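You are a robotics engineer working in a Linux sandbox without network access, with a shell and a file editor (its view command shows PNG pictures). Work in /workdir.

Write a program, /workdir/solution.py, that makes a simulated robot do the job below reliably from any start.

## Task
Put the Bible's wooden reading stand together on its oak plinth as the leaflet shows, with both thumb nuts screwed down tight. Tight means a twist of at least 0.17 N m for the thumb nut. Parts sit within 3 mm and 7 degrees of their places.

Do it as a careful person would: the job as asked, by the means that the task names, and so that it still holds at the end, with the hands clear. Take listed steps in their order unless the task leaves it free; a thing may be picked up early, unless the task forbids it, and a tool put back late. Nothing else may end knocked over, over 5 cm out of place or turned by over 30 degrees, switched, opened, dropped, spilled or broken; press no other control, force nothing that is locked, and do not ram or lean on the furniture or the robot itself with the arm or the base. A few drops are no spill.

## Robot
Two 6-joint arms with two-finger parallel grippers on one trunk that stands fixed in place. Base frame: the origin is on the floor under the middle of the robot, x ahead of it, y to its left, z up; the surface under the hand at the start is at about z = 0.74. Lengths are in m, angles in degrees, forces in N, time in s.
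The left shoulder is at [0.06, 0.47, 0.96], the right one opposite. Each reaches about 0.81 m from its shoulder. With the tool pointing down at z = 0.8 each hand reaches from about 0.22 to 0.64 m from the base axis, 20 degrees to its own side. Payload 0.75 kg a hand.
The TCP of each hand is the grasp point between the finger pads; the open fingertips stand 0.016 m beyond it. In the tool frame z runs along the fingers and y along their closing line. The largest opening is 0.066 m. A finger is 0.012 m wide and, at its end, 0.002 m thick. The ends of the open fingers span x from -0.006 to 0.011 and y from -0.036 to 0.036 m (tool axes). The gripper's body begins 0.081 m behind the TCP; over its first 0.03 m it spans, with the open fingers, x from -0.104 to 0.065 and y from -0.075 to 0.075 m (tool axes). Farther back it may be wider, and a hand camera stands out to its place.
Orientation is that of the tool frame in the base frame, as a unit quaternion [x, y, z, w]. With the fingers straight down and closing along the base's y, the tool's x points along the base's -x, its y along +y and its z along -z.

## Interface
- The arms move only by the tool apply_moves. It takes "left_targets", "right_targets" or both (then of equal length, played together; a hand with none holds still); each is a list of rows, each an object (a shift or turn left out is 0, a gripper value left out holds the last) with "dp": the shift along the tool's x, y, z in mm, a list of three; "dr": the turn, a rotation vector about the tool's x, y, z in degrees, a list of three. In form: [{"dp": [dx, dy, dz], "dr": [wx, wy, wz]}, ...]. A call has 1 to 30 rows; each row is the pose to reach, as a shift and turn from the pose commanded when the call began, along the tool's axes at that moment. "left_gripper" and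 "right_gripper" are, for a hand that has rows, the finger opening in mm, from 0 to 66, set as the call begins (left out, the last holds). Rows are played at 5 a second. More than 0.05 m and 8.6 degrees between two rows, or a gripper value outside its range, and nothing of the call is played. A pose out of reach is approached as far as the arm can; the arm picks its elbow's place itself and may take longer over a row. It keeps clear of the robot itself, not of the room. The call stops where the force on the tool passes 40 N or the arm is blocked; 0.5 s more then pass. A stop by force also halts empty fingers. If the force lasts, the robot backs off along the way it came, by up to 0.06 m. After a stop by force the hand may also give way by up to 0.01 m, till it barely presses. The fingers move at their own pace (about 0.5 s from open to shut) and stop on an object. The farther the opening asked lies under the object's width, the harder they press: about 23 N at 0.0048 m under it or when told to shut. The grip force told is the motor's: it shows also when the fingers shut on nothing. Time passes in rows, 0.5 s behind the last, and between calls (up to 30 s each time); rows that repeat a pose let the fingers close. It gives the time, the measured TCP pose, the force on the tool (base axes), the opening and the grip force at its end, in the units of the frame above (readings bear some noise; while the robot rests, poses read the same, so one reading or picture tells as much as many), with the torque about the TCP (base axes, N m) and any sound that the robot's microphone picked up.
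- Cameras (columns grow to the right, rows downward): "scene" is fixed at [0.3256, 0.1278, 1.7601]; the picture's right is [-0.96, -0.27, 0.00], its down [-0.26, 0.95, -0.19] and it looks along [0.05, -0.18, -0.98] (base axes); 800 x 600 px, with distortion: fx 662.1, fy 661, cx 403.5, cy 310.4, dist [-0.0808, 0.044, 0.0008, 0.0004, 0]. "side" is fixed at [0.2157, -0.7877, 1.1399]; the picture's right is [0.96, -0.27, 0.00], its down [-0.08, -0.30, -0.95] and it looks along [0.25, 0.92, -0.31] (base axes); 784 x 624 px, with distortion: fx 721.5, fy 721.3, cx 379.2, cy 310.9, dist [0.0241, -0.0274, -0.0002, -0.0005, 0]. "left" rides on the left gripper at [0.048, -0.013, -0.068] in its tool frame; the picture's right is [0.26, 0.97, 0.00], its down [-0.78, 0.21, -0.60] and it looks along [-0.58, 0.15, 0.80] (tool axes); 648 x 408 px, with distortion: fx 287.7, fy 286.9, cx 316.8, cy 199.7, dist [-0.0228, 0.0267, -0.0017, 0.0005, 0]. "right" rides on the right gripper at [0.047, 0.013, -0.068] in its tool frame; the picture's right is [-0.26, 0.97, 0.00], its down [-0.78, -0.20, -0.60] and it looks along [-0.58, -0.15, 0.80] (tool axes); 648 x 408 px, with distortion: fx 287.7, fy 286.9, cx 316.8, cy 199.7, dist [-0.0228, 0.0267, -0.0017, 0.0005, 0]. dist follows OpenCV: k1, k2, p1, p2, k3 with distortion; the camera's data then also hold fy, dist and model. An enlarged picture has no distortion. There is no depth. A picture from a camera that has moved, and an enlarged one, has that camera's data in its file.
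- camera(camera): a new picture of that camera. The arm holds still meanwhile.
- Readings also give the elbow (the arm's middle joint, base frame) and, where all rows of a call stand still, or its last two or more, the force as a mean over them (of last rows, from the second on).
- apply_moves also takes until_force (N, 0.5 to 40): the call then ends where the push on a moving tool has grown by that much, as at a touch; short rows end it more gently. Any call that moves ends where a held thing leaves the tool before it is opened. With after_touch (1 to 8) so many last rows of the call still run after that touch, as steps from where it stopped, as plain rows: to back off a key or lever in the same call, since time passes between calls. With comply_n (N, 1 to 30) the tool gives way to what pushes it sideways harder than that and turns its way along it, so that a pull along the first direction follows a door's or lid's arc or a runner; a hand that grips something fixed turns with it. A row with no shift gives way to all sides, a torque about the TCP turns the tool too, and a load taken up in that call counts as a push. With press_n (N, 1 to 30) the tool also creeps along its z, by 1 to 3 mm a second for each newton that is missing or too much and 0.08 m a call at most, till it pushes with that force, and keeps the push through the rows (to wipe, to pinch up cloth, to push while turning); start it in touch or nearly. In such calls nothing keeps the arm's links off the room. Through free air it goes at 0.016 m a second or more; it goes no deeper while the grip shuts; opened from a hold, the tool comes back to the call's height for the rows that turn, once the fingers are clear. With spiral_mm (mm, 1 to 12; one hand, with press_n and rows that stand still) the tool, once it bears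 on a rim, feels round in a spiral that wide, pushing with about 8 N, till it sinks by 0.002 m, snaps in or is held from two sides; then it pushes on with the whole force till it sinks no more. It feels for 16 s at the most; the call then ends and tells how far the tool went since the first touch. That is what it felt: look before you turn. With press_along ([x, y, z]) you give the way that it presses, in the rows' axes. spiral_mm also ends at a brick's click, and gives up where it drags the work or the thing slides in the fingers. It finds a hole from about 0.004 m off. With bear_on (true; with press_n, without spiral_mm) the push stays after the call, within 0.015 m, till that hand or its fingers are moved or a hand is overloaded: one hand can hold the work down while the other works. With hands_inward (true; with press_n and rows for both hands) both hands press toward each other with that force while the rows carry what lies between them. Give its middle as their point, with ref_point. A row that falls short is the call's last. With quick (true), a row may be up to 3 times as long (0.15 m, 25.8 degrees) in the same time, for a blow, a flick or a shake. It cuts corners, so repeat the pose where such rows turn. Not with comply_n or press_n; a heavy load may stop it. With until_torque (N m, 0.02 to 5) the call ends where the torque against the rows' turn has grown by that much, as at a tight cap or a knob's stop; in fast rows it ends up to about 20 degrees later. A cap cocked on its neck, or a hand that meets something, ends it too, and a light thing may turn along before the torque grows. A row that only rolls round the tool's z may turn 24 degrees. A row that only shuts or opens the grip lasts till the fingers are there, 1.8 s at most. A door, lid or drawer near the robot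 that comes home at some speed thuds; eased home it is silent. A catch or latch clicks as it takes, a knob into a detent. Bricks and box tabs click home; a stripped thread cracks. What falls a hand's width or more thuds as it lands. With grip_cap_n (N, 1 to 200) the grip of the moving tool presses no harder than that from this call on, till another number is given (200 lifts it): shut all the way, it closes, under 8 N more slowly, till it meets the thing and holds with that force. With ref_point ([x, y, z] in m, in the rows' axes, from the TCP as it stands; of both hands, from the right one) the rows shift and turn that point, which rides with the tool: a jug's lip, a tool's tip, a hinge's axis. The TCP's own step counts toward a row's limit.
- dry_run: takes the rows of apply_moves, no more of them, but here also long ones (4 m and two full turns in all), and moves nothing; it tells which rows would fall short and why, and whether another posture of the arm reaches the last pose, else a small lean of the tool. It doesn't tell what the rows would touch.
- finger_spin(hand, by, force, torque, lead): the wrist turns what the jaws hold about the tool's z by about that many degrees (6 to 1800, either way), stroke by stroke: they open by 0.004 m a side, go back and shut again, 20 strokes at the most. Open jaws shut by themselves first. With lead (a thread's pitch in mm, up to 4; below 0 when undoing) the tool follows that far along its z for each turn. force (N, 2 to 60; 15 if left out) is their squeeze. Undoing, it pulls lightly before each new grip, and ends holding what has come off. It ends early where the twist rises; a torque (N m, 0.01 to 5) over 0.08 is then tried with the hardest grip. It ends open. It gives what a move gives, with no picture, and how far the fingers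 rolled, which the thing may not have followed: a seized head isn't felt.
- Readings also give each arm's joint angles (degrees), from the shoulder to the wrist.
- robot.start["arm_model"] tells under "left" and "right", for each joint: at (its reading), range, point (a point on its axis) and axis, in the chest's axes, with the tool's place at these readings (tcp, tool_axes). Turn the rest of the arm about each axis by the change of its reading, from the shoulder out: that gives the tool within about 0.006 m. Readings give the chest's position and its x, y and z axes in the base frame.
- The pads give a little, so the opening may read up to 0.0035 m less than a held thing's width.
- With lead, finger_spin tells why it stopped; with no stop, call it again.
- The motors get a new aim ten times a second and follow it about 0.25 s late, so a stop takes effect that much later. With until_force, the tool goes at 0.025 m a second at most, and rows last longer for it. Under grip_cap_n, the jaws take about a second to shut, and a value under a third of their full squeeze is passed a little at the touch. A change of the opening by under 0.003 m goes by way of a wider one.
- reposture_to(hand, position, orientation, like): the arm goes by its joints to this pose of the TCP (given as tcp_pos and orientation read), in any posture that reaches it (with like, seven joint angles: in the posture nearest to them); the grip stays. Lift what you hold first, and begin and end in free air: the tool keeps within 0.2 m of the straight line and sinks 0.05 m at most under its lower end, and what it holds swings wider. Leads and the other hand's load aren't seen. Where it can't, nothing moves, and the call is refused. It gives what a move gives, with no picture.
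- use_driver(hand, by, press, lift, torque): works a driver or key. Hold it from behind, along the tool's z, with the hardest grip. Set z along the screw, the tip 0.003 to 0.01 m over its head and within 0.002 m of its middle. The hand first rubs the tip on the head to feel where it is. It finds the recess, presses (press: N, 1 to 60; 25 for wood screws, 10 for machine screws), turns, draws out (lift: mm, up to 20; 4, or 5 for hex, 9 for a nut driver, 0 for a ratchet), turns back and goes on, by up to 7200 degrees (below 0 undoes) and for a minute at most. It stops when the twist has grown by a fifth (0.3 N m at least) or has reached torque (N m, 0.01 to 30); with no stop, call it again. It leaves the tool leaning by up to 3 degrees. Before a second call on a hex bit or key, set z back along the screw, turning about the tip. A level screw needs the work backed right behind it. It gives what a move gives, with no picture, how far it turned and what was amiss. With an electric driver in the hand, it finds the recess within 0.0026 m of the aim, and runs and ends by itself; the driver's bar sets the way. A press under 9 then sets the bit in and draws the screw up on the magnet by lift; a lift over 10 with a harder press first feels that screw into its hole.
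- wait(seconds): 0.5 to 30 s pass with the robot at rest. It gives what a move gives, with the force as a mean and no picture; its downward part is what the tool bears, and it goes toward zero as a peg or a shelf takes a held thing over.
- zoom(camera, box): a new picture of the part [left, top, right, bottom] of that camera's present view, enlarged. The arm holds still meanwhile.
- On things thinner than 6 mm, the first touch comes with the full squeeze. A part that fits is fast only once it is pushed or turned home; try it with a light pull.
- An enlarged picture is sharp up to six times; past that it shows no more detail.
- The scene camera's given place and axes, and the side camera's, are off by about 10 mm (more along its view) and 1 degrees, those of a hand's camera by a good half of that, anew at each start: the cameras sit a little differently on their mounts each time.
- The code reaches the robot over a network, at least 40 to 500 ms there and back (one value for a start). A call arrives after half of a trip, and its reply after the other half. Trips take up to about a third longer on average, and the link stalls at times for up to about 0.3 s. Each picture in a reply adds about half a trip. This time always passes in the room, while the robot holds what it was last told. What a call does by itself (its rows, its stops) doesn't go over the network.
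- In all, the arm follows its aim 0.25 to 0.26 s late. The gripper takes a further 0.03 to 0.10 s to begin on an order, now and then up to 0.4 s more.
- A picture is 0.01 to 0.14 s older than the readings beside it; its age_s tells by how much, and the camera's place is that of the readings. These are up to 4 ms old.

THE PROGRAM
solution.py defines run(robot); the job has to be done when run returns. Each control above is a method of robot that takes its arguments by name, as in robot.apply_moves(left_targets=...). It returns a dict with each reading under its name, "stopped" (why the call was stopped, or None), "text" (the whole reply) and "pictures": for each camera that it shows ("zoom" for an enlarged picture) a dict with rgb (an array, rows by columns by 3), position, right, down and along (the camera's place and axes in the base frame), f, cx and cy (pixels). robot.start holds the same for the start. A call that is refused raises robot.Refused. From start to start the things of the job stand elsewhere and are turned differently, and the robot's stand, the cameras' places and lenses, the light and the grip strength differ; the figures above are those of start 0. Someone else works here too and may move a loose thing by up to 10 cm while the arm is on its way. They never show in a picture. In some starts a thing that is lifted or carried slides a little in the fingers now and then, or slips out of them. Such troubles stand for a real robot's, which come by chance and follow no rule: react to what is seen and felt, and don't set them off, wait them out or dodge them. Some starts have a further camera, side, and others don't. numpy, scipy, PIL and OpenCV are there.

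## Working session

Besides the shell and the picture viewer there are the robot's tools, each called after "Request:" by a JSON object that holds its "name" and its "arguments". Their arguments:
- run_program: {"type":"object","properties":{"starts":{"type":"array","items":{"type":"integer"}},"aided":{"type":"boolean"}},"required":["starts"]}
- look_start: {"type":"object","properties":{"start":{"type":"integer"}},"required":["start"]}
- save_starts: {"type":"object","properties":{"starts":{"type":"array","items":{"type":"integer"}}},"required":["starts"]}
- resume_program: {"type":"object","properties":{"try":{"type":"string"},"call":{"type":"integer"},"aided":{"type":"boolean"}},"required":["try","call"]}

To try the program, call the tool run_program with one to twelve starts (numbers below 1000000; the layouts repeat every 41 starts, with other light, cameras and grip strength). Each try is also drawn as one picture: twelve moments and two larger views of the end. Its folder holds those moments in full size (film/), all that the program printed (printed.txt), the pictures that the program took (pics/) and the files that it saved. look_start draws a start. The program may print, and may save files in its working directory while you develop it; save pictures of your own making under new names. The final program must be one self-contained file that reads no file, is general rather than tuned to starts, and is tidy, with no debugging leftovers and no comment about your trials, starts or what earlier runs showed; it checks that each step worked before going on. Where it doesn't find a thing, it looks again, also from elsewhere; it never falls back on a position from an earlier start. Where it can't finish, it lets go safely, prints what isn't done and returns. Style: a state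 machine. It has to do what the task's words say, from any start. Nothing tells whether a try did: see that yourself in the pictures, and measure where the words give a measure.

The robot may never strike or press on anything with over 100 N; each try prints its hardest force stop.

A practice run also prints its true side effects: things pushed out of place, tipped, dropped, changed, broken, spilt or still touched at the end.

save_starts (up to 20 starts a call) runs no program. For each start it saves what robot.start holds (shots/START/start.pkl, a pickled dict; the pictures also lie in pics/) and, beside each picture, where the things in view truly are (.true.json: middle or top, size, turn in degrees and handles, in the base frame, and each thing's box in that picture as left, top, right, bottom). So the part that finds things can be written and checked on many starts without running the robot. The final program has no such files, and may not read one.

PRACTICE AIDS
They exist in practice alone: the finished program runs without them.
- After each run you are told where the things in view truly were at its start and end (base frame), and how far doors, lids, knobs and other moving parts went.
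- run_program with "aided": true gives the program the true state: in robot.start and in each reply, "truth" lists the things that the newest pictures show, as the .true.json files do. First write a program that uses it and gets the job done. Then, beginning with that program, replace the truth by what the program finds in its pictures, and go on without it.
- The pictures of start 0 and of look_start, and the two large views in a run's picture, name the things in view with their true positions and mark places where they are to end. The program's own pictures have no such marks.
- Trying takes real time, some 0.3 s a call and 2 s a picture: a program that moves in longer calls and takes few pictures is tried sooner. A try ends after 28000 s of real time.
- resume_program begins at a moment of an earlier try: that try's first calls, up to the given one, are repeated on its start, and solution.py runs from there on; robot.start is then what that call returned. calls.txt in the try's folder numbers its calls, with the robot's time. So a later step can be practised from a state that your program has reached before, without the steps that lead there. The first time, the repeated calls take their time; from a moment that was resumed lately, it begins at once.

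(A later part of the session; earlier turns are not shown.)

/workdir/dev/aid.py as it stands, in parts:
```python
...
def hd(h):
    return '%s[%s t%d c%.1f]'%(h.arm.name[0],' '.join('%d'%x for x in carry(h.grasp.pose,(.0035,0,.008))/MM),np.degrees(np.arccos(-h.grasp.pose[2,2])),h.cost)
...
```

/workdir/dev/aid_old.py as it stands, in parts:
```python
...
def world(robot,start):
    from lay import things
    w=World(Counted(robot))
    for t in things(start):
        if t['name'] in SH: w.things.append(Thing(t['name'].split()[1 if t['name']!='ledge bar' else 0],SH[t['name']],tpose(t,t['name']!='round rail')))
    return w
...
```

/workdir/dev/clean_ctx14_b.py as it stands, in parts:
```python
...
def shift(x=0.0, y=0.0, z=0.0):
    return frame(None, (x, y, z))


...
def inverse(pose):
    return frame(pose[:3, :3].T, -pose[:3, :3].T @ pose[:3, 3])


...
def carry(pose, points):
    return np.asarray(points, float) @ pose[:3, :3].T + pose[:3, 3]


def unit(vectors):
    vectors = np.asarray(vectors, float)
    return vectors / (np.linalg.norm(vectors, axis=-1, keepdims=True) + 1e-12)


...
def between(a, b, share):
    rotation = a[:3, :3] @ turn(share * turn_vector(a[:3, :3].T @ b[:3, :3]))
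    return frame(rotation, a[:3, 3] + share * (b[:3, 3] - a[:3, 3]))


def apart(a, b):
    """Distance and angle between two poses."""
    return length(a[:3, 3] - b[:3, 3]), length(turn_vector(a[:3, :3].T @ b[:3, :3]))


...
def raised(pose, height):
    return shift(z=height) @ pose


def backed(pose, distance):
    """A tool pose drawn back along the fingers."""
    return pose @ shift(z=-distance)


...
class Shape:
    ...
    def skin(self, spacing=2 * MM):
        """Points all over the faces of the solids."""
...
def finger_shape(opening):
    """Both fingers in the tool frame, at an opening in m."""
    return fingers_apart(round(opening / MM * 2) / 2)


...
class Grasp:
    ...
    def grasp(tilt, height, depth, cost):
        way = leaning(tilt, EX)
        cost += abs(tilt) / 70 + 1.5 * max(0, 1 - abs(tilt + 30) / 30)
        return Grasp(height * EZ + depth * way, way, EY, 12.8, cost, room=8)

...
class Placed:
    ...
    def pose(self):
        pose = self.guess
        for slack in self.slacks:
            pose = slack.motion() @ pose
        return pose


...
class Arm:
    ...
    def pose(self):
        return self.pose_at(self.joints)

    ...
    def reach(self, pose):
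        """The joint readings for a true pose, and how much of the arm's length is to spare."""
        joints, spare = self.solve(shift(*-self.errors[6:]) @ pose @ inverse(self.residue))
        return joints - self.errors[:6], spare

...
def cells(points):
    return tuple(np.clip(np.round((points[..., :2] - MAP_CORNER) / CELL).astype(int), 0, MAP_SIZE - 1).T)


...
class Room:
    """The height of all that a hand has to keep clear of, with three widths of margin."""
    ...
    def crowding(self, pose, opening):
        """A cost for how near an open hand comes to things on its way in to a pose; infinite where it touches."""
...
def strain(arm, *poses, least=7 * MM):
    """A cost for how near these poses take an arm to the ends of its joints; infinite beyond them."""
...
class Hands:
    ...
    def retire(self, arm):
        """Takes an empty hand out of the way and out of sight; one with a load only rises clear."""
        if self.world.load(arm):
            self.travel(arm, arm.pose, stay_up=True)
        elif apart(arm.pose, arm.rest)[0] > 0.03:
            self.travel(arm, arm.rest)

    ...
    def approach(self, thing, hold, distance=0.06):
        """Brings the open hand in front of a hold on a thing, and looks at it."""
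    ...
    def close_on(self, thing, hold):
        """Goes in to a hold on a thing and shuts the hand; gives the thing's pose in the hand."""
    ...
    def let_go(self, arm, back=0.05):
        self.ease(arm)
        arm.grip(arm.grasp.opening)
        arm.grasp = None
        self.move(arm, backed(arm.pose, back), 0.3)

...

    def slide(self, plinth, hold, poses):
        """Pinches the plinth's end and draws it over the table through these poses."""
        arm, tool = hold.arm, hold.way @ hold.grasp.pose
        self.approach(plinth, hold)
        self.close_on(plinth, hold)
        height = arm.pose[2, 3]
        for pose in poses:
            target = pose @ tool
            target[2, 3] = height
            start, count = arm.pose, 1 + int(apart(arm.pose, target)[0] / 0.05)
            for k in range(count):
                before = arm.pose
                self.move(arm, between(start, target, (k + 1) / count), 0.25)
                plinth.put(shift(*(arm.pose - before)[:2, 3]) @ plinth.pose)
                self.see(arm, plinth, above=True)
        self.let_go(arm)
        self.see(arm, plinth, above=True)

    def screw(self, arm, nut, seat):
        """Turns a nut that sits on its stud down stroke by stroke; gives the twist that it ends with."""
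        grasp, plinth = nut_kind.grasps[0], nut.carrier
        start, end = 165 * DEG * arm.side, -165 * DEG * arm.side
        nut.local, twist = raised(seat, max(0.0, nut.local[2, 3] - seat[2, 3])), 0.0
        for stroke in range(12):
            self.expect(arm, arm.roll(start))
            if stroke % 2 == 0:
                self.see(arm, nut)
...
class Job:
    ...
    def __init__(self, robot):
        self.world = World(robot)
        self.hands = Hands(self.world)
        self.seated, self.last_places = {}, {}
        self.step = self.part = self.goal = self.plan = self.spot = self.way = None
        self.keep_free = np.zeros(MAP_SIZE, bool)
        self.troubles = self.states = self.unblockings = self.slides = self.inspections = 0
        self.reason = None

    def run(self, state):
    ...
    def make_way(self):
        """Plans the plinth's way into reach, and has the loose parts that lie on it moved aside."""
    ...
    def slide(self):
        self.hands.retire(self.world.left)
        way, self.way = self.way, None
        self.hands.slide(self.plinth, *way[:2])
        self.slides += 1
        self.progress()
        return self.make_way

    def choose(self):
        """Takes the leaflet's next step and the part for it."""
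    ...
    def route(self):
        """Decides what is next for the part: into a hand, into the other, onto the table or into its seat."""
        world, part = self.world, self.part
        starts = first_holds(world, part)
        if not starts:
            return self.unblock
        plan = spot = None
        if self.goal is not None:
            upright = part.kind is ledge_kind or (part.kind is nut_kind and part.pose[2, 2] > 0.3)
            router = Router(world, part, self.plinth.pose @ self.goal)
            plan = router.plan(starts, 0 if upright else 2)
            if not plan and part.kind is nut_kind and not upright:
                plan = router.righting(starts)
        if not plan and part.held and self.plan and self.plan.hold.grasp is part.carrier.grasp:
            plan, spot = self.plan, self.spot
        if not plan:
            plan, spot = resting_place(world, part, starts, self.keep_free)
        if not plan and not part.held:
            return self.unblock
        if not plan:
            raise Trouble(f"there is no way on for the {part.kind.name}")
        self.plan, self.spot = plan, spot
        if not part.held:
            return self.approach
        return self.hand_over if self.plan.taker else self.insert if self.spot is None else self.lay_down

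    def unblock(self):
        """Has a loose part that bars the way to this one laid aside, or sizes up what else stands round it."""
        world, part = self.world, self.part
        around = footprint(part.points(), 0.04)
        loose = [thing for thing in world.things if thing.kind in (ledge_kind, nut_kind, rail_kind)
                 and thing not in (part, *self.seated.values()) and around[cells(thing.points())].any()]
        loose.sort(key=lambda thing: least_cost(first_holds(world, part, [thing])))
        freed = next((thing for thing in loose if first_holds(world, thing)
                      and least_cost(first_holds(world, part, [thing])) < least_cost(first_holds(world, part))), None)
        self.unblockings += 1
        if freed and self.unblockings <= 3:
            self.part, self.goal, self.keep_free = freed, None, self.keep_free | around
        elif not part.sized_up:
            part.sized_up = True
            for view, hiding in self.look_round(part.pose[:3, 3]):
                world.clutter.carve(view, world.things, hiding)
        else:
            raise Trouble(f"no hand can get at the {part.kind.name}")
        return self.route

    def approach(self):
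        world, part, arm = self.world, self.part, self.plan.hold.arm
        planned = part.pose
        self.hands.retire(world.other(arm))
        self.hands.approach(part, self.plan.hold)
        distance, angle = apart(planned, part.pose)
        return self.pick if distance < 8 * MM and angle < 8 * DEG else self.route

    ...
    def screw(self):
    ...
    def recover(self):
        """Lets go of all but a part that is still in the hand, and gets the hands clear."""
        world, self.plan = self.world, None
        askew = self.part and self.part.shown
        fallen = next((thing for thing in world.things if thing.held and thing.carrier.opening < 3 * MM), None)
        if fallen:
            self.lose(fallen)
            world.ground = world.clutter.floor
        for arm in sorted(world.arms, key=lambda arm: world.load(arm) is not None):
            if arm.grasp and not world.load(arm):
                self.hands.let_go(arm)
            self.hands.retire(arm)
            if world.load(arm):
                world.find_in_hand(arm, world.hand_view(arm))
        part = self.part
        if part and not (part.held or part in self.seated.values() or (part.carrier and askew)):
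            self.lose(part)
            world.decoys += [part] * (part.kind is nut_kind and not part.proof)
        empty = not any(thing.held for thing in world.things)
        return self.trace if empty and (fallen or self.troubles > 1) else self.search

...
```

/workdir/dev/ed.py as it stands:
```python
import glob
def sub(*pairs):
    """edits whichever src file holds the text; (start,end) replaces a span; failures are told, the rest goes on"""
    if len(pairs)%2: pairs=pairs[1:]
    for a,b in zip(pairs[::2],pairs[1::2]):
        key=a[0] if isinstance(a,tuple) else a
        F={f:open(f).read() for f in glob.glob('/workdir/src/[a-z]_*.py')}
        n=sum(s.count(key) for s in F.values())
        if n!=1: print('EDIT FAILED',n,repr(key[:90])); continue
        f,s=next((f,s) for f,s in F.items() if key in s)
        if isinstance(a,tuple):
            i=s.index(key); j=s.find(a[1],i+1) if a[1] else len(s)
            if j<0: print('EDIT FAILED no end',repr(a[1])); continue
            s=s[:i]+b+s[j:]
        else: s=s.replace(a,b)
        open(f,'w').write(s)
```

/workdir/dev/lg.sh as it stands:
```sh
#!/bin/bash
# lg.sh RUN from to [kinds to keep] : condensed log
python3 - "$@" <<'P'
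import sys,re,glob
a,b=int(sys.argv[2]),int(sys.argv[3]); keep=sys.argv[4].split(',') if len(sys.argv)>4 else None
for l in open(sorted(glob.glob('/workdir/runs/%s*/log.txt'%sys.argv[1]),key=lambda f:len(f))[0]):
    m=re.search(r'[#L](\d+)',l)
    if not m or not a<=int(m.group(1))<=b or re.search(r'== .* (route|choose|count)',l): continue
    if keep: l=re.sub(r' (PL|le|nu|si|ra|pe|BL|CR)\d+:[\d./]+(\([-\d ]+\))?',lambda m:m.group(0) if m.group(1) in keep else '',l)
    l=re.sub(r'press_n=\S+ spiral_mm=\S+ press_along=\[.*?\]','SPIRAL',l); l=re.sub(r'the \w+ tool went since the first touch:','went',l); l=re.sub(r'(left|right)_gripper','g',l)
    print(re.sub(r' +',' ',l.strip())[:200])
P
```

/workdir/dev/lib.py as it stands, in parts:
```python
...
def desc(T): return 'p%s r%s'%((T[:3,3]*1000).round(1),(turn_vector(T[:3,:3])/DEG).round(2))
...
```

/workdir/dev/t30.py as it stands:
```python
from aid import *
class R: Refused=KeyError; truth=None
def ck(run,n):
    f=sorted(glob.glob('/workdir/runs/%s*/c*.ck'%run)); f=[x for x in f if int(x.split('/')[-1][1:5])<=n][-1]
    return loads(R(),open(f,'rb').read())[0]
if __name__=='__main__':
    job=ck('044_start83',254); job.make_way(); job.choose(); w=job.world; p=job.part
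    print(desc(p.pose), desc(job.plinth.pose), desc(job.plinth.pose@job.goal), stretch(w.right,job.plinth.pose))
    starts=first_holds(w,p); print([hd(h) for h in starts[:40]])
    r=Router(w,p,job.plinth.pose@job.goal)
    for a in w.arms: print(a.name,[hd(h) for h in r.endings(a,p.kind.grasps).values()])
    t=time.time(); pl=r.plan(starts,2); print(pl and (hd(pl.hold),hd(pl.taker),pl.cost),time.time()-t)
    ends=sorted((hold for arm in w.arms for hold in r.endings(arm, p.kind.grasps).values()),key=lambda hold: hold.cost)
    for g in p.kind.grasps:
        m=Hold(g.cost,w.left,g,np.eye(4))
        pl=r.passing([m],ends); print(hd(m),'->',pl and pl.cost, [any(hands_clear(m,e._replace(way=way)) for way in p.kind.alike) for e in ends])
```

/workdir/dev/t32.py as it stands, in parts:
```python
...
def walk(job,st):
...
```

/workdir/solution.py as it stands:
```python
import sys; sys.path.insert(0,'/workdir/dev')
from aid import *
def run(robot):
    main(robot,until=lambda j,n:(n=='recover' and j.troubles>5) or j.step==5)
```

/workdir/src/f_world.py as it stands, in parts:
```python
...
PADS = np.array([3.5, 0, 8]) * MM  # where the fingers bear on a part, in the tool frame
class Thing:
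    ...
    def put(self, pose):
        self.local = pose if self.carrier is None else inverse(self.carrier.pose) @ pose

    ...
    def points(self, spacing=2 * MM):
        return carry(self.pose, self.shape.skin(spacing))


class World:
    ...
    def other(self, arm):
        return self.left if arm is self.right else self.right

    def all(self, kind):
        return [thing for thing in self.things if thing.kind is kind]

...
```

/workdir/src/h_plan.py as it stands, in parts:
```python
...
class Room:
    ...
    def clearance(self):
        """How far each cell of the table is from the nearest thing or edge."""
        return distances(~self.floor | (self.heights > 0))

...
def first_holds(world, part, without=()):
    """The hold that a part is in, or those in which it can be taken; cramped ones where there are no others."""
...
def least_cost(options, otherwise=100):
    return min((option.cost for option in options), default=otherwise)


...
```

View /workdir/runs/047_start87/film.png

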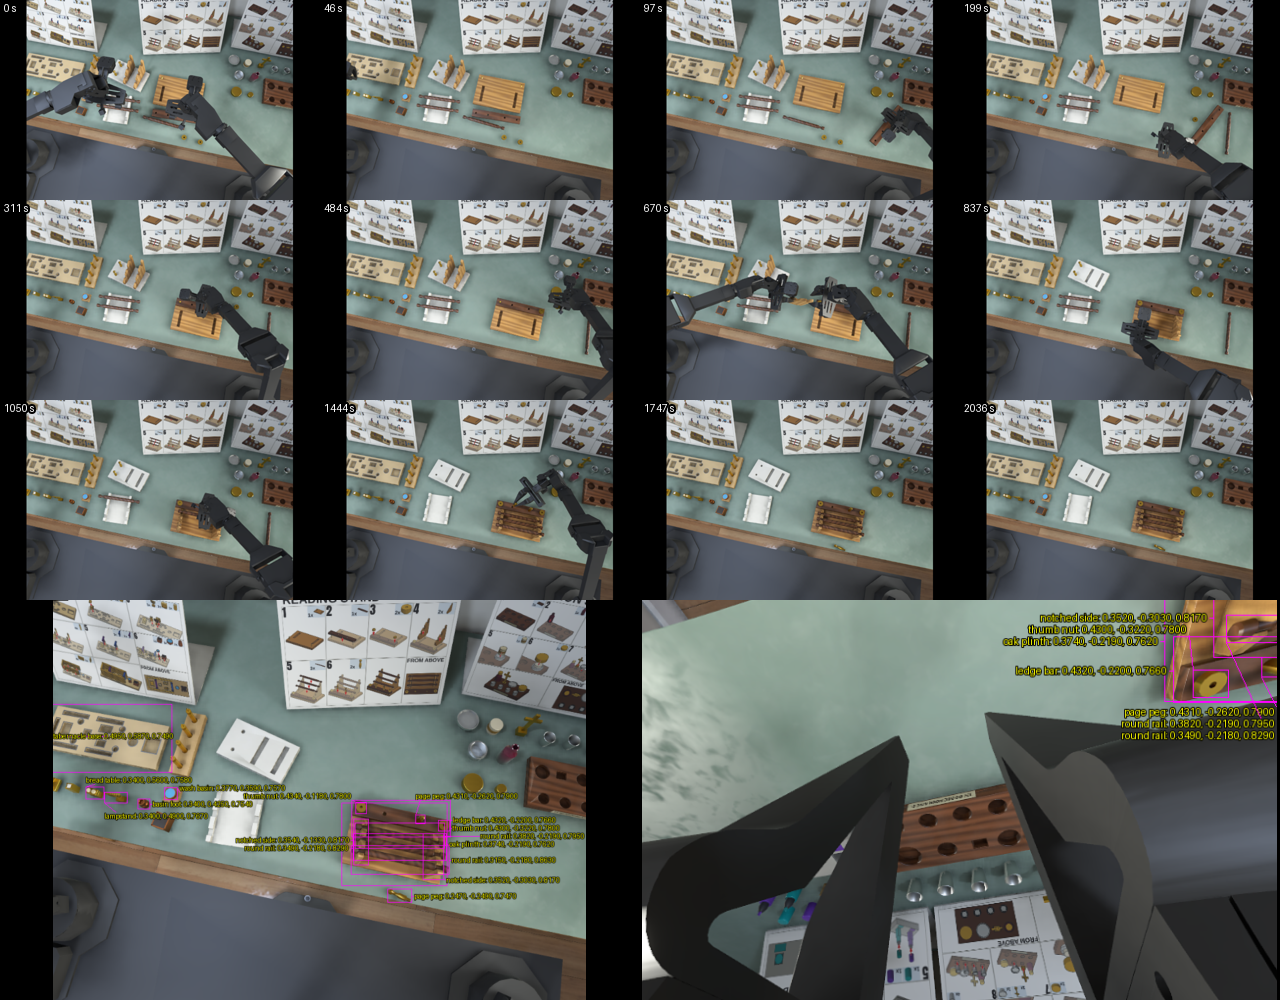

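```bash
cd /workdir/dev; cat > t33.py <<'E'
from t30 import *
for run,n in(('048_start81',358),('048_start40',371)):
    job=ck(run,n); w=job.world; job.make_way(); job.choose(); p=job.part; arm=w.left
    print(desc(p.pose),(arm.errors[:6]/DEG).round(1),(arm.errors[6:]/MM).round(1))
    room=Room(w,without=[p]); out=[]
    for g in p.kind.cramped_grasps:
        tool=p.pose@g.pose
        if tool[2,2]>0.05: continue
        sp=[arm.reach(T)[1] for T in (tool,raised(tool,.037),backed(tool,.06))]
        j=arm.reach(tool)[0]
        if min(sp)>-.002: out.append((min(sp),hd(Hold(g.cost,arm,g,None)),round(tool[2,2],2),(j/DEG).round(),strain(arm,tool,raised(tool,.037),backed(tool,.06)),room.crowding(tool,g.opening),
          round(room.gap(carry(tool,finger_shape(g.opening).skin(6*MM)),FINE)/MM),[round(room.gap(carry(backed(tool,b),PALM.skin(12*MM)),NEAR)/MM) for b in(0,.02,.05)]))
    for o in sorted(out,key=lambda o:-o[0])[:45]:
        if o[5]<9 or o[4]<9: print('%.0f'%(o[0]/MM),*o[1:4],'%.1f %.1f'%o[4:6],*o[6:])
E
./py t33.py; ./lg.sh 048_start40 371 415 si,BL,pe | cut -c1-170
```

```text
p[663.   64.4 746. ] r[  0.     0.   -79.15] [-0.9  0.2 -0.3  3.7  1.5 -2.1] [ 7.7 -2.8  2.8]
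18 l[0 -41 43 t59 c7.5] -0.5 [ 50.  71.  40. -71.  53.  97.] inf 0.2 23 [15, 25, 34]
10 l[0 -8 76 t72 c5.8] -0.31 [ 49.  75.  33. -84.  54. 102.] inf 0.0 58 [30, 34, 43]
9 l[0 -9 66 t72 c1.9] -0.31 [ 49.  76.  32. -84.  54. 102.] inf 0.2 47 [19, 23, 32]
9 l[0 -8 76 t84 c6.3] -0.1 [ 50.  80.  31. -99.  58. 113.] inf 0.6 49 [9, 10, 10]
8 l[0 -41 44 t48 c7.5] -0.67 [ 48.  72.  30. -51.  57.  79.] inf 0.0 23 [37, 51, 64]
5 l[0 -38 30 t48 c2.8] -0.67 [ 48.  75.  26. -51.  57.  79.] inf 0.0 9 [23, 37, 51]
5 l[0 -12 52 t59 c1.9] -0.5 [ 48.  77.  26. -66.  55.  87.] inf 0.0 32 [24, 34, 49]
4 l[0 -10 66 t59 c1.8] -0.5 [ 48.  76.  25. -65.  55.  85.] inf 0.0 46 [38, 48, 63]
4 l[0 -8 77 t59 c5.8] -0.5 [ 48.  75.  25. -64.  56.  84.] inf 0.0 57 [49, 59, 74]
p[664.1  58.6 746. ] r[  0.     0.   -78.63] [-1.4  0.3 -0.2  3.6  1.5 -2.1] [  5.1 -13.7   4.3]
18 l[0 -41 43 t59 c7.5] -0.5 [ 50.  71.  39. -71.  53.  97.] inf 0.2 23 [15, 25, 35]
10 l[0 -8 76 t72 c5.8] -0.31 [ 49.  75.  32. -84.  54. 102.] inf 0.0 58 [30, 34, 43]
9 l[0 -9 66 t72 c1.9] -0.31 [ 49.  77.  31. -84.  54. 102.] inf 0.2 47 [19, 23, 32]
8 l[0 -8 76 t84 c6.3] -0.1 [ 50.  80.  30. -99.  58. 113.] inf 0.6 49 [9, 10, 11]
8 l[0 -41 44 t48 c7.5] -0.67 [ 48.  73.  30. -52.  57.  79.] inf 0.0 23 [37, 51, 65]
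5 l[0 -38 30 t48 c2.8] -0.67 [ 48.  76.  26. -51.  57.  79.] inf 0.0 9 [23, 37, 51]
4 l[0 -12 52 t59 c1.9] -0.5 [ 48.  77.  25. -66.  55.  87.] inf 0.0 32 [24, 34, 49]
4 l[0 -8 77 t59 c5.8] -0.5 [ 48.  75.  25. -64.  56.  84.] inf 0.0 57 [49, 59, 74]
4 l[0 -10 66 t59 c1.8] -0.5 [ 48.  76.  25. -65.  55.  85.] inf 0.0 46 [38, 48, 63]
== #371 555s/529s make_way si
== #371 555s/529s unblock si
== #371 555s/529s unblock si
!! #371 TROUBLE no hand can get at the notched side
== #371 555s/529s recover si
== #371 555s/529s trace si
== #372 555s/538s search si
L374 S ok 1.5s si134:0.85/1.0(6 -17 0)
L375 S ok 1.8s BL271:0.95/0.9 pe66:0.90/0.8(3 -14 0) pe61:0.87/0.8(3 -14 0) si166:0.63/1.0(9 -15 -13)
L376 S ok 2.4s BL162:0.94/1.0 pe33:0.93/0.8(3 -14 0) pe61:0.89/0.8(3 -14 0) si45:0.46/0.9(7 -15 -14)
L377 S ok 1.9s
L378 S ok 2.2s BL271:0.95/0.9 pe66:0.90/0.8(3 -14 0) pe61:0.88/0.8(3 -14 0) si166:0.64/1.0(9 -15 -13)
== #378 555s/553s make_way si
== #378 555s/553s approach si l[0 15 35 t144 c3.3]
#379 580s n25 l [560. 41. 888.3] F[-11 13 2] o32.3 tz0.40 g=32.0
#380 581s n3 l [562.7 39.8 848.2] F[-8 10 4] o32.3 tz0.33
L382 l ok 3.0s BL323:0.84/0.9(4 -15 0) pe170:0.84/0.9(3 -14 0) pe164:0.74/0.9(3 -14 0) si142:0.53/1.0(9 -16 -13)
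== #382 581s/560s pick si
#383 584s n4 l [595. 44.7 832.3] F[-13 15 6] o32.3 tz0.20
L384 l NO 1.6s BL100:0.90/0.8(3 -14 0) pe102:0.78/0.9(4 -13 0) pe81:0.50/0.9(3 -14 0) si70:0.35/0.8(9 -16 -13)
!! #384 TROUBLE the left camera does not show the notched side where it should be
== #384 584s/563s recover si
#385 586s n5 l [595.2 46.5 895.4] F[ 5 -4 -8] o32.3 tz-0.36
#386 592s n25 l [ 309.3 600.3 1029.3] F[10 4 3] o32.3 tz-0.03
== #386 592s/569s trace si
== #387 592s/578s search si
L389 S ok 1.9s si134:0.84/1.0(6 -17 0)
L390 S ok 2.6s BL270:0.95/0.9 pe66:0.89/0.8(3 -14 0) pe61:0.89/0.8(3 -14 0) si150:0.62/0.9(14 -14 3)
L391 S ok 2.6s BL168:0.94/1.0 pe33:0.93/0.8(3 -14 0) pe61:0.89/0.8(3 -14 0) si41:0.61/1.0(14 -15 3)
L392 S ok 2.7s
L393 S ok 2.1s BL235:0.95/0.9 pe66:0.90/0.8(3 -14 0) pe61:0.88/0.8(3 -14 0) si153:0.63/0.9(14 -14 3)
== #393 592s/598s make_way si
== #393 592s/598s approach si l[0 44 98 t0 c3.0]
#394 611s n25 l [557.1 41.5 865.1] F[-11 14 5] o32.3 tz0.30 g=32.0
#395 612s n3 l [558.7 42. 845.8] F[-9 10 4] o32.3 tz0.31
L397 l NO 4.0s BL331:0.89/1.0(3 -15 0) pe170:0.86/0.9(3 -14 0) pe165:0.76/0.9(3 -14 0) si185:0.41/0.9(14 -14 3)
!! #397 TROUBLE the left camera does not show the notched side where it should be
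== #397 612s/608s recover si
#398 616s n3 l [559.1 42.7 859.6] F[ 5 -7 -7] o32.3 tz0.21
#399 621s n25 l [ 309. 599.6 1026.1] F[10 4 2] o32.3 tz0.00
== #399 621s/616s trace si
== #400 621s/628s search si
L402 S ok 1.9s si134:0.84/1.0(6 -17 0)
L403 S ok 2.6s BL271:0.95/0.9 pe66:0.90/0.8(3 -14 0) pe61:0.88/0.8(3 -14 0) si118:0.63/1.0(-4 -13 36)
L404 S ok 3.2s BL168:0.94/1.0 pe33:0.93/0.8(3 -14 0) pe61:0.88/0.8(3 -14 0) si38:0.68/1.0(-3 -15 36)
L405 S ok 3.1s
L406 S ok 2.8s BL270:0.95/0.9 pe66:0.90/0.8(3 -14 0) pe62:0.88/0.8(3 -14 0) si132:0.63/1.0(-4 -13 35)
== #406 621s/651s make_way si
== #406 621s/651s approach si l[0 15 35 t96 c2.7]
#407 644s n28 l [550.6 44.9 916.1] F[-12 15 2] o32.3 tz0.34 g=32.0
#408 645s n1 l [552.2 44.9 916. ] F[-10 10 1] o32.3 tz0.28 g=32.0
#409 646s n4 l [553.7 41.7 873. ] F[-6 6 4] o32.3 tz0.30
L411 l ok 4.1s BL370:0.90/0.9(3 -15 0) pe148:0.91/0.9(3 -14 0) pe165:0.89/0.9(3 -14 0) si121:0.46/0.9(-0 -10 33)
== #411 646s/663s pick si
#412 650s n5 l [591.6 50.8 856. ] F[-16 18 4] o32.3 tz-0.29
L413 l NO 1.6s BL164:0.96/0.9(3 -15 0) pe102:0.92/0.9(3 -14 0) pe97:0.85/0.9(3 -14 0) si59:0.40/0.6(-0 -10 33)
!! #413 TROUBLE the left camera does not show the notched side where it should be
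== #413 650s/667s recover si
#414 653s n6 l [592.2 54.8 940.9] F[ 1 -1 -7] o32.3 tz-0.28
#415 659s n28 l [ 310. 597.6 1029.7] F[9 4 3] o32.3 tz-0.03
== #415 659s/677s trace si
```

```bash
cd /workdir/dev; grep -h "approach si" ../runs/04[1-4]*/log.txt | sed 's/.* c//; s/]//' | sort -n | tail -12 | tr '\n' ' '; cat > /tmp/e.py <<'E'
from ed import sub
sub(('''    def slide(self, plinth, hold, poses):
''','''    def screw(self, arm, nut, seat)'''),'''    def slide(self, handle, hold, poses):
        """Draws a holder over the table by its own end or by a part in it, and that through these poses."""
        arm, tool, holder = hold.arm, hold.way @ hold.grasp.pose, handle.carrier or handle
        self.retire(self.world.other(arm))
        self.approach(handle, hold)
        self.close_on(handle, hold)
        height = arm.pose[2, 3]
        for pose in poses:
            target = pose @ tool
            target[2, 3] = height
            start, count = arm.pose, 1 + int(apart(arm.pose, target)[0] / 0.05)
            for k in range(count):
                before = arm.pose
                self.move(arm, between(start, target, (k + 1) / count), 0.25)
                holder.put(shift(*(arm.pose - before)[:2, 3]) @ holder.pose)
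                self.see(arm, holder, above=True)
        self.let_go(arm)
        self.see(arm, holder, above=True)

''')
sub('''        self.hands.retire(self.world.left)
        way, self.way = self.way, None
''','''        way, self.way = self.way, None
''')
sub('''        starts = first_holds(world, part)
        if not starts:
''','''        starts = first_holds(world, part)
        if part.kind is side_kind and part.carrier in world.all(block_kind) and least_cost(starts) > 6:
            if not self.drawn and way_of_block(world, part.carrier):
                return self.draw_near
        if not starts:
''')
sub('''    def unblock(self):
''','''    def draw_near(self):
        """Draws the parts block a little nearer, once only, to have its far slot within reach."""
        block = self.part.carrier
        before = block.pose
        try:
            self.hands.slide(*way_of_block(self.world, block))
        finally:
            self.drawn = apart(before, block.pose)[0] > 8 * MM
        return self.route

    def unblock(self):
''')
sub('''        self.reason = None
''','''        self.reason, self.drawn = None, False
''')
sub('''        askew = self.part and self.part.shown
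''','''        trusted = self.part and not self.part.gainsaid
''')
sub("(part.carrier and askew)","(part.carrier and trusted)")
E
./py /tmp/e.py; cat >> ../src/h_plan.py <<'E'


def way_of_block(world, block):
    """A peg, a hold on it and the pose to which to draw it so that the parts block trails after it, if there is room."""
    room, riders = Room(world, without=[block, *world.riders(block)]), world.riders(block)
    for peg in sorted((thing for thing in riders if thing.kind is peg_kind), key=lambda thing: thing.pose[0, 3]):
        move = shift(*0.03 * unit((peg.pose - block.pose)[:3, 3] * (1, 1, 0)))
        low = [hold for hold in first_holds(world, peg) if carry(hold.grasp.pose, PADS)[2] < 0.04]
        if low and room.clearance()[cells(carry(move, block.points()))].min() > 4 * MM:
            return peg, low[0], [move @ peg.pose]
    return None
E
cat > t34.py <<'E'
from t32 import *
for run,n in(('048_start81',358),('048_start40',363)):
    job=ck(run,n); job.drawn=False; w=job.world; job.make_way(); job.choose(); p=job.part
    print(p.carrier and p.carrier.kind.name,job.route().__name__); way=way_of_block(w,w.all(block_kind)[0]); b=w.all(block_kind)[0]
    room=Room(w,without=[b,*w.riders(b)]); print(room.clearance()[cells(b.points())].min())
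    if way:
        print(hd(way[1]),desc(way[2][0]),desc(way[0].pose)); b.put(way[2][0]@inverse(way[0].pose)@b.pose); print([hd(h) for h in first_holds(w,p)[:5]]); job.drawn=True; print(walk(job,job.route))
E
./py t34.py; grep -n "^PADS" ../src/*.py; sed -n '/^class Clutter/,/^class Thing/p' ../src/f_world.py ../src/d_fit.py | head -70
```

```text
2.4 2.4 2.5 2.5 2.5 2.6 2.6 2.7 2.7 2.7 2.7 7.9 parts block draw_near
0.03629
l[0 0 24 t19 c0.4] p[593.3 206.6 746.1] r[ -0.07   0.42 -78.99] p[610.8 182.3 746.1] r[ -0.07   0.42 -78.99]
['l[0 -10 66 t59 c2.9]', 'l[0 -12 52 t59 c3.1]', 'l[0 -10 66 t48 c3.4]', 'l[0 -10 66 t48 c3.5]', 'l[0 -13 52 t48 c3.6]']
(True, 'si l[0 -10 66 t59 c2.9] >r[0 22 74 t11 c1.5] 0s')
parts block draw_near
0.038200002
l[0 0 24 t19 c0.5] p[593.2 199.6 746.3] r[  0.42  -0.29 -78.73] p[610.9 175.4 746.3] r[  0.42  -0.29 -78.73]
['l[0 -10 66 t59 c2.7]', 'l[0 -12 52 t59 c3.0]', 'l[0 -10 66 t48 c3.2]', 'l[0 -10 66 t48 c3.4]', 'l[0 -13 52 t48 c3.4]']
(True, 'si l[0 -10 66 t59 c2.7] >r[0 22 74 t11 c1.5] 0s')
../src/f_world.py:10:PADS = np.array([3.5, 0, 8]) * MM  # where the fingers bear on a part, in the tool frame
```

```bash
cd /workdir; ls; ls dev | head -80; wc -l src/*.py; awk 'length>120{print FILENAME": "FNR}' src/*.py; cat dev/go.sh dev/build.sh; ls runs | tail -20
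```

```text
__pycache__
dev
dump.py
pics
runs
shots
solution.py
src
start0
__pycache__
aid.py
aid_old.py
batch.py
build.sh
ck.py
clean_ctx14_a.py
clean_ctx14_b.py
drop.py
dv.py
ed.py
exp1.py
exp10.py
exp2.py
exp3.py
exp4.py
exp5.py
exp6.py
exp7.py
exp8.py
exp9.py
fallback_033.py
fallback_047.py
go.sh
kin0.py
lay.py
lg.sh
lib.py
m.py
mot0.py
pfit.py
pic.py
plot.py
py
rep.py
rl.py
shapes.py
sk.py
sum.sh
t1.py
t10.py
t11.py
t12.py
t13.py
t14.py
t15.py
t16.py
t17.py
t18.py
t19.py
t2.py
t20.py
t21.py
t22.py
t23.py
t24.py
t25.py
t26.py
t27.py
t28.py
t3.py
t30.py
t31.py
t32.py
t33.py
t34.py
t4.py
t5.py
t6.py
t7.py
t8.py
t9.py
tv.py
   107 src/a_geom.py
   116 src/b_shape.py
   312 src/c_parts.py
   331 src/d_fit.py
   214 src/e_arm.py
   256 src/f_world.py
   331 src/g_find.py
   304 src/h_plan.py
   289 src/i_moves.py
   357 src/j_job.py
  2617 total
src/h_plan.py: 297
#!/bin/bash
# usage: go.sh "main args"
cat > /workdir/solution.py <<F
import sys; sys.path.insert(0,'/workdir/dev')
from aid import *
def run(robot):
    main(robot,$1)
F
#!/bin/bash
cat /workdir/src/[a-z]_*.py > /workdir/solution.py; python3 -m py_compile /workdir/solution.py && wc -l /workdir/solution.py
044_start78
044_start79
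044_start80
044_start82
044_start83
044_start84
045_start83
046_start79
047_start40
047_start85
047_start86
047_start87
047_start88
047_start89
047_start90
047_start91
047_start92
047_start93
048_start40
048_start81
```

```bash
cd /workdir; cat src/j_job.py
```

```text
# ------------------------------------------------------- the state machine

TRIES, PATIENCE = 7, 60  # the troubles that a step may have, and the states that a try may take
# Where the hands look from (side, x, y): always at the start, and also when something is missing.
LOOKOUTS = [(1, 0.36, 0.2), (1, 0.36, 0.52), (-1, 0.36, -0.15), (-1, 0.3, -0.42)]
MORE_LOOKOUTS = [(-1, 0.23, -0.12), (1, 0.23, 0.15), (1, 0.47, 0.2), (-1, 0.47, -0.2), (-1, 0.23, -0.35)]
ON_STUD = ((0.5, 0.5, 3), (1, 1, 0))
LET_GO = ((1.3, 1.3, 1.3), (1.5, 1.5, 1.5))
SEATED = ((0.6, 0.6, 0.6), (0.6, 0.6, 0.4))


class Job:
    """Each state is a method that does one thing and gives the next state."""

    def __init__(self, robot):
        self.world = World(robot)
        self.hands = Hands(self.world)
        self.seated, self.last_places = {}, {}
        self.step = self.part = self.goal = self.plan = self.spot = self.way = None
        self.keep_free = np.zeros(MAP_SIZE, bool)
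        self.troubles = self.states = self.unblockings = self.slides = self.inspections = 0
        self.reason, self.drawn = None, False

    def run(self, state):
        while state:
            try:
                self.states += 1
                if self.states > PATIENCE:
                    raise Trouble("the work gets no further")
                state = state()
            except (Trouble, self.world.robot.Refused) as trouble:
                print("Trouble:", trouble)
                self.troubles, self.states, self.reason = self.troubles + 1, 0, trouble
                state = [*[self.recover] * TRIES, self.give_up, self.withdraw, self.report][self.troubles]

    @property
    def plinth(self):
        if self.world.missing(plinth_kind):
            raise Trouble("the plinth is not to be found")
        return self.world.all(plinth_kind)[0]

    def wake(self):
        for arm in self.world.arms:
            arm.follow([arm.joints_for(raised(arm.pose, max(0, 1.03 - arm.pose[2, 3]))), arm.joints_for(arm.rest)])
        return self.survey

    def survey(self):
        world = self.world
        Finder(world, world.scene_view()).take_stock()
        anchors = world.all(plinth_kind) + world.all(block_kind)
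        if anchors:
            world.calibrate_scene(anchors)
            Finder(world, world.scene).take_stock()
        views = [(world.scene, world.hiding())] + [self.look_out(*place) for place in LOOKOUTS]
        views += [self.look_out(*place) for place in MORE_LOOKOUTS if any(map(world.missing, NEEDED))]
        for view, hiding in views:
            world.clutter.carve(view, world.things, hiding)
        return self.make_way

    def look_out(self, side, x, y):
        """Looks for what is missing with a hand's camera."""
        arm = self.world.left if side > 0 else self.world.right
        view, hiding = self.look_from(arm, frame(DOWN, (x, y, 1.0)))
        Finder(self.world, view, arm).take_stock()
        return view, hiding

    def look_round(self, point):
        """Looks at a point from each side within reach."""
        tools = [flat_pose(*point[:2], 0.99, yaw * DEG) @ frame(DOWN, (-0.14, 0, 0))
                 for yaw in (-90, -45, 0, 45, 90, 180)]
        return [self.look_from(arm, tool) for arm in self.world.arms for tool in tools if strain(arm, tool) < 1]

    def look_from(self, arm, tool):
        """Gives the view of a hand's camera from a pose, and what hid things in it."""
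        world = self.world
        self.hands.retire(world.other(arm))
        self.hands.travel(arm, tool)
        if arm.mount_support <= WELL_SHOWN:
            world.calibrate(arm)
        for radius in (70, 24):
            world.look(arm, radius=radius)
        return world.view, world.hiding(arm)

    def make_way(self):
        """Plans the plinth's way into reach, and has the loose parts that lie on it moved aside."""
        world = self.world
        if stretch(world.right, self.plinth.pose) < 0.555 + 0.01 * (self.slides // 3):
            self.keep_free = footprint(self.plinth.points(), 0.03)
            return self.choose
        self.way = self.way or way_of_plinth(world)
        if not self.way:
            raise Trouble("there is no free way for the plinth")
        self.keep_free, self.goal = self.way[2], None
        in_way = [thing for thing in world.things if thing.kind not in HOLDERS and (
            thing.held or (thing.carrier is None and self.keep_free[cells(thing.points())].any()))]
        self.part = max(in_way, default=None, key=lambda thing: (
            thing.held, len(first_holds(world, thing)) > 0, thing.pose[0, 3]))
        return self.route if self.part else self.slide

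    def slide(self):
        way, self.way = self.way, None
        self.hands.slide(self.plinth, *way[:2])
        self.slides += 1
        self.progress()
        return self.make_way

    def choose(self):
        """Takes the leaflet's next step and the part for it."""
        self.step = next((k for k in range(len(STEPS)) if k not in self.seated), None)
        if self.step is None:
            return self.inspect
        kind, seat = STEPS[self.step]
        parts = [thing for thing in self.world.all(kind) if thing not in self.seated.values()]
        there = next((thing for thing in parts if not thing.held and min(
            misfit(thing, self.plinth.pose @ place) for each, place in plinth_kind.seats
            if each is kind and apart(place, seat)[0] < 0.01) < 1.3), None)
        held = next((thing for thing in self.world.things if thing.held), None)
        if held and (there or held.kind is not kind or self.troubles == 3):
            self.part, self.goal = held, None
        elif not parts:
            self.world.decoys.clear()
            raise Trouble(f"the {kind.name} is not to be found")
        elif there:
            self.part = there
            there.attach(self.plinth, ON_STUD if kind is nut_kind else SEATED)
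            return self.screw if kind is nut_kind else self.check
        else:
            self.goal = raised(seat, NUT_TRAVEL) if kind is nut_kind else seat
            self.part = held or min(parts, key=self.effort)
        return self.route

    def effort(self, part):
        """What ranks the parts for a step: one that lies on the plinth comes first."""
        beside = not footprint(self.plinth.points(), CELL)[cells(part.points())].any()
        distance = apart(part.pose, self.plinth.pose @ self.goal)[0]
        return beside, least_cost(first_holds(self.world, part)) + 10 * distance

    def route(self):
        """Decides what is next for the part: into a hand, into the other, onto the table or into its seat."""
        world, part = self.world, self.part
        starts = first_holds(world, part)
        if part.kind is side_kind and part.carrier in world.all(block_kind) and least_cost(starts) > 6:
            if not self.drawn and way_of_block(world, part.carrier):
                return self.draw_near
        if not starts:
            return self.unblock
        plan = spot = None
        if self.goal is not None:
            upright = part.kind is ledge_kind or (part.kind is nut_kind and part.pose[2, 2] > 0.3)
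            router = Router(world, part, self.plinth.pose @ self.goal)
            plan = router.plan(starts, 0 if upright else 2)
            if not plan and part.kind is nut_kind and not upright:
                plan = router.righting(starts)
        if not plan and part.held and self.plan and self.plan.hold.grasp is part.carrier.grasp:
            plan, spot = self.plan, self.spot
        if not plan:
            plan, spot = resting_place(world, part, starts, self.keep_free)
        if not plan and not part.held:
            return self.unblock
        if not plan:
            raise Trouble(f"there is no way on for the {part.kind.name}")
        self.plan, self.spot = plan, spot
        if not part.held:
            return self.approach
        return self.hand_over if self.plan.taker else self.insert if self.spot is None else self.lay_down

    def draw_near(self):
        """Draws the parts block a little nearer, once only, to have its far slot within reach."""
        block = self.part.carrier
        before = block.pose
        try:
            self.hands.slide(*way_of_block(self.world, block))
        finally:
            self.drawn = apart(before, block.pose)[0] > 8 * MM
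        return self.route

    def unblock(self):
        """Has a loose part that bars the way to this one laid aside, or sizes up what else stands round it."""
        world, part = self.world, self.part
        around = footprint(part.points(), 0.04)
        loose = [thing for thing in world.things if thing.kind in (ledge_kind, nut_kind, rail_kind)
                 and thing not in (part, *self.seated.values()) and around[cells(thing.points())].any()]
        loose.sort(key=lambda thing: least_cost(first_holds(world, part, [thing])))
        freed = next((thing for thing in loose if first_holds(world, thing)
                      and least_cost(first_holds(world, part, [thing])) < least_cost(first_holds(world, part))), None)
        self.unblockings += 1
        if freed and self.unblockings <= 3:
            self.part, self.goal, self.keep_free = freed, None, self.keep_free | around
        elif not part.sized_up:
            part.sized_up = True
            for view, hiding in self.look_round(part.pose[:3, 3]):
                world.clutter.carve(view, world.things, hiding)
        else:
            raise Trouble(f"no hand can get at the {part.kind.name}")
        return self.route

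    def approach(self):
        world, part, arm = self.world, self.part, self.plan.hold.arm
        planned = part.pose
        self.hands.retire(world.other(arm))
        self.hands.approach(part, self.plan.hold)
        distance, angle = apart(planned, part.pose)
        return self.pick if distance < 8 * MM and angle < 8 * DEG else self.route

    def pick(self):
        self.hands.pick(self.part, self.plan.hold)
        return self.route

    def hand_over(self):
        self.hands.hand_over(self.part, self.plan.pose, self.plan.taker)
        return self.route

    def lay_down(self):
        self.hands.lay_down(self.part, self.spot @ self.plan.pose)
        return self.make_way

    def insert(self):
        part, arm = self.part, self.part.carrier
        self.hands.insert(part, self.plinth, self.goal @ self.plan.pose)
        part.attach(self.plinth, ON_STUD if part.kind is nut_kind else LET_GO)
        part.local = self.goal @ self.plan.pose
        if part.kind is nut_kind:
            self.hands.ease(arm)
            arm.grip(0.036)
            arm.grasp = None
            return self.screw
        self.hands.let_go(arm)
        self.hands.see(arm, part, above=True)
        return self.check

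    def screw(self):
        world, nut = self.world, self.part
        tool = frame(DOWN, nut.pose[:3, 3] + nut_kind.grasps[0].pose[:3, 3])
        arm = min(world.arms, key=lambda arm: length(arm.shoulder - tool[:3, 3]))
        if length(arm.pose[:3, 3] - tool[:3, 3]) > 0.01 or arm.pose[2, 2] > -np.cos(5 * DEG):
            self.hands.retire(world.other(arm))
            self.hands.travel(arm, raised(tool, 0.03), 0.04)
            self.hands.see(arm, nut)
            self.hands.move(arm, frame(DOWN, nut.pose[:3, 3] + nut_kind.grasps[0].pose[:3, 3]), 0.3)
        twist = self.hands.screw(arm, nut, STEPS[self.step][1])
        self.hands.see(arm, nut)
        if twist < TIGHT:
            raise Trouble(f"the thumb nut takes a twist of only {twist:.2f} N m")
        print(f"The thumb nut is tight at {twist:.2f} N m.")
        return self.check

    def check(self):
        part, seat = self.part, STEPS[self.step][1]
        if misfit(part, self.plinth.pose @ seat) > 1.3:
            raise Trouble(f"the {part.kind.name} does not sit in its place")
        part.freedom, self.seated[self.step] = SEATED, part
        self.progress()
        return self.choose

    def progress(self):
        self.troubles = self.states = self.unblockings = 0

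    def inspect(self):
        """Takes the hands away and looks at the whole stand from above."""
        self.hands.clear_away()
        self.world.scene_view()
        self.world.look(None, self.plinth)
        gone = next(filter(self.is_gone, self.seated.values()), None)
        if gone and self.inspections < 3:
            self.inspections += 1
            raise Trouble(f"the {gone.kind.name} has left its place")
        self.seated = {k: part for k, part in self.seated.items() if not self.is_gone(part)}
        return self.report

    def is_gone(self, part):
        """Whether the last look has shown that a part is not where it was."""
        if part not in self.seated.values():
            return part.seen > 12 and not part.shown
        screwed = part.kind in (ledge_kind, nut_kind) and 1 in self.seated
        return not screwed and part.seen > 12 and (part.support < 0.33 or part.colour < 0.25)

    def recover(self):
        """Lets go of all but a part that is still in the hand, and gets the hands clear."""
        world, self.plan = self.world, None
        trusted = self.part and not self.part.gainsaid
        fallen = next((thing for thing in world.things if thing.held and thing.carrier.opening < 3 * MM), None)
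        if fallen:
            self.lose(fallen)
            world.ground = world.clutter.floor
        for arm in sorted(world.arms, key=lambda arm: world.load(arm) is not None):
            if arm.grasp and not world.load(arm):
                self.hands.let_go(arm)
            self.hands.retire(arm)
            if world.load(arm):
                world.find_in_hand(arm, world.hand_view(arm))
        part = self.part
        if part and not (part.held or part in self.seated.values() or (part.carrier and trusted)):
            self.lose(part)
            world.decoys += [part] * (part.kind is nut_kind and not part.proof)
        empty = not any(thing.held for thing in world.things)
        return self.trace if empty and (fallen or self.troubles > 1) else self.search

    def lose(self, part):
        self.last_places[part.kind] = np.r_[part.points().mean(0)[:2], TABLE + 0.04]
        self.world.forget(part)

    def trace(self):
        """Looks from all sides for parts that have fallen or been knocked, round where they were last."""
        world = self.world
        for kind, place in self.last_places.items():
            if kind in (side_kind, rail_kind, peg_kind) and world.missing(kind):
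                views = self.look_round(place)
                self.hands.clear_away()
                views += [(view, world.hiding()) for view in [world.close_view(place, 0.17)] if view]
                pose = Tracer(world, kind, place, views).find() if views else None
                if pose is not None:
                    world.add(kind, pose).freedom = footing(kind, pose)
        return self.search

    def search(self):
        """Checks each thing's place from above, and finds those that are gone, if need be by the hands' cameras."""
        world = self.world
        finder = Finder(world, world.scene_view())
        for thing in [thing for thing in world.things if thing.carrier is None]:
            if not world.look(None, thing) and thing.seen > 12 and thing.kind in HOLDERS and finder.follow(thing):
                self.way = None
                world.look(None, thing)
            for each in [thing] + world.riders(thing):
                if self.is_gone(each) and each.kind not in HOLDERS:
                    self.lose(each)
        finder.take_stock()
        for side, x, y in LOOKOUTS + MORE_LOOKOUTS:
            if any(map(world.missing, NEEDED)) and not world.load(world.left if side > 0 else world.right):
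                self.look_out(side, x, y)
        self.seated = {k: part for k, part in self.seated.items() if part in world.things}
        return self.make_way

    def give_up(self):
        """Lays down what is still held, and takes the hands away."""
        self.recover()
        for arm in self.world.arms:
            part = self.world.load(arm)
            if part:
                plan, spot = resting_place(self.world, part, first_holds(self.world, part), np.zeros(MAP_SIZE, bool))
                if plan:
                    self.hands.lay_down(part, spot @ plan.pose)
        return self.withdraw

    def withdraw(self):
        self.hands.clear_away()
        return self.report

    def report(self):
        undone = [STEPS[k][0].name for k in range(len(STEPS)) if k not in self.seated]
        print(f"Not done: {', '.join(undone)} ({self.reason})." if undone else "The reading stand is together.")


def run(robot):
    job = Job(robot)
    job.run(job.wake)
```

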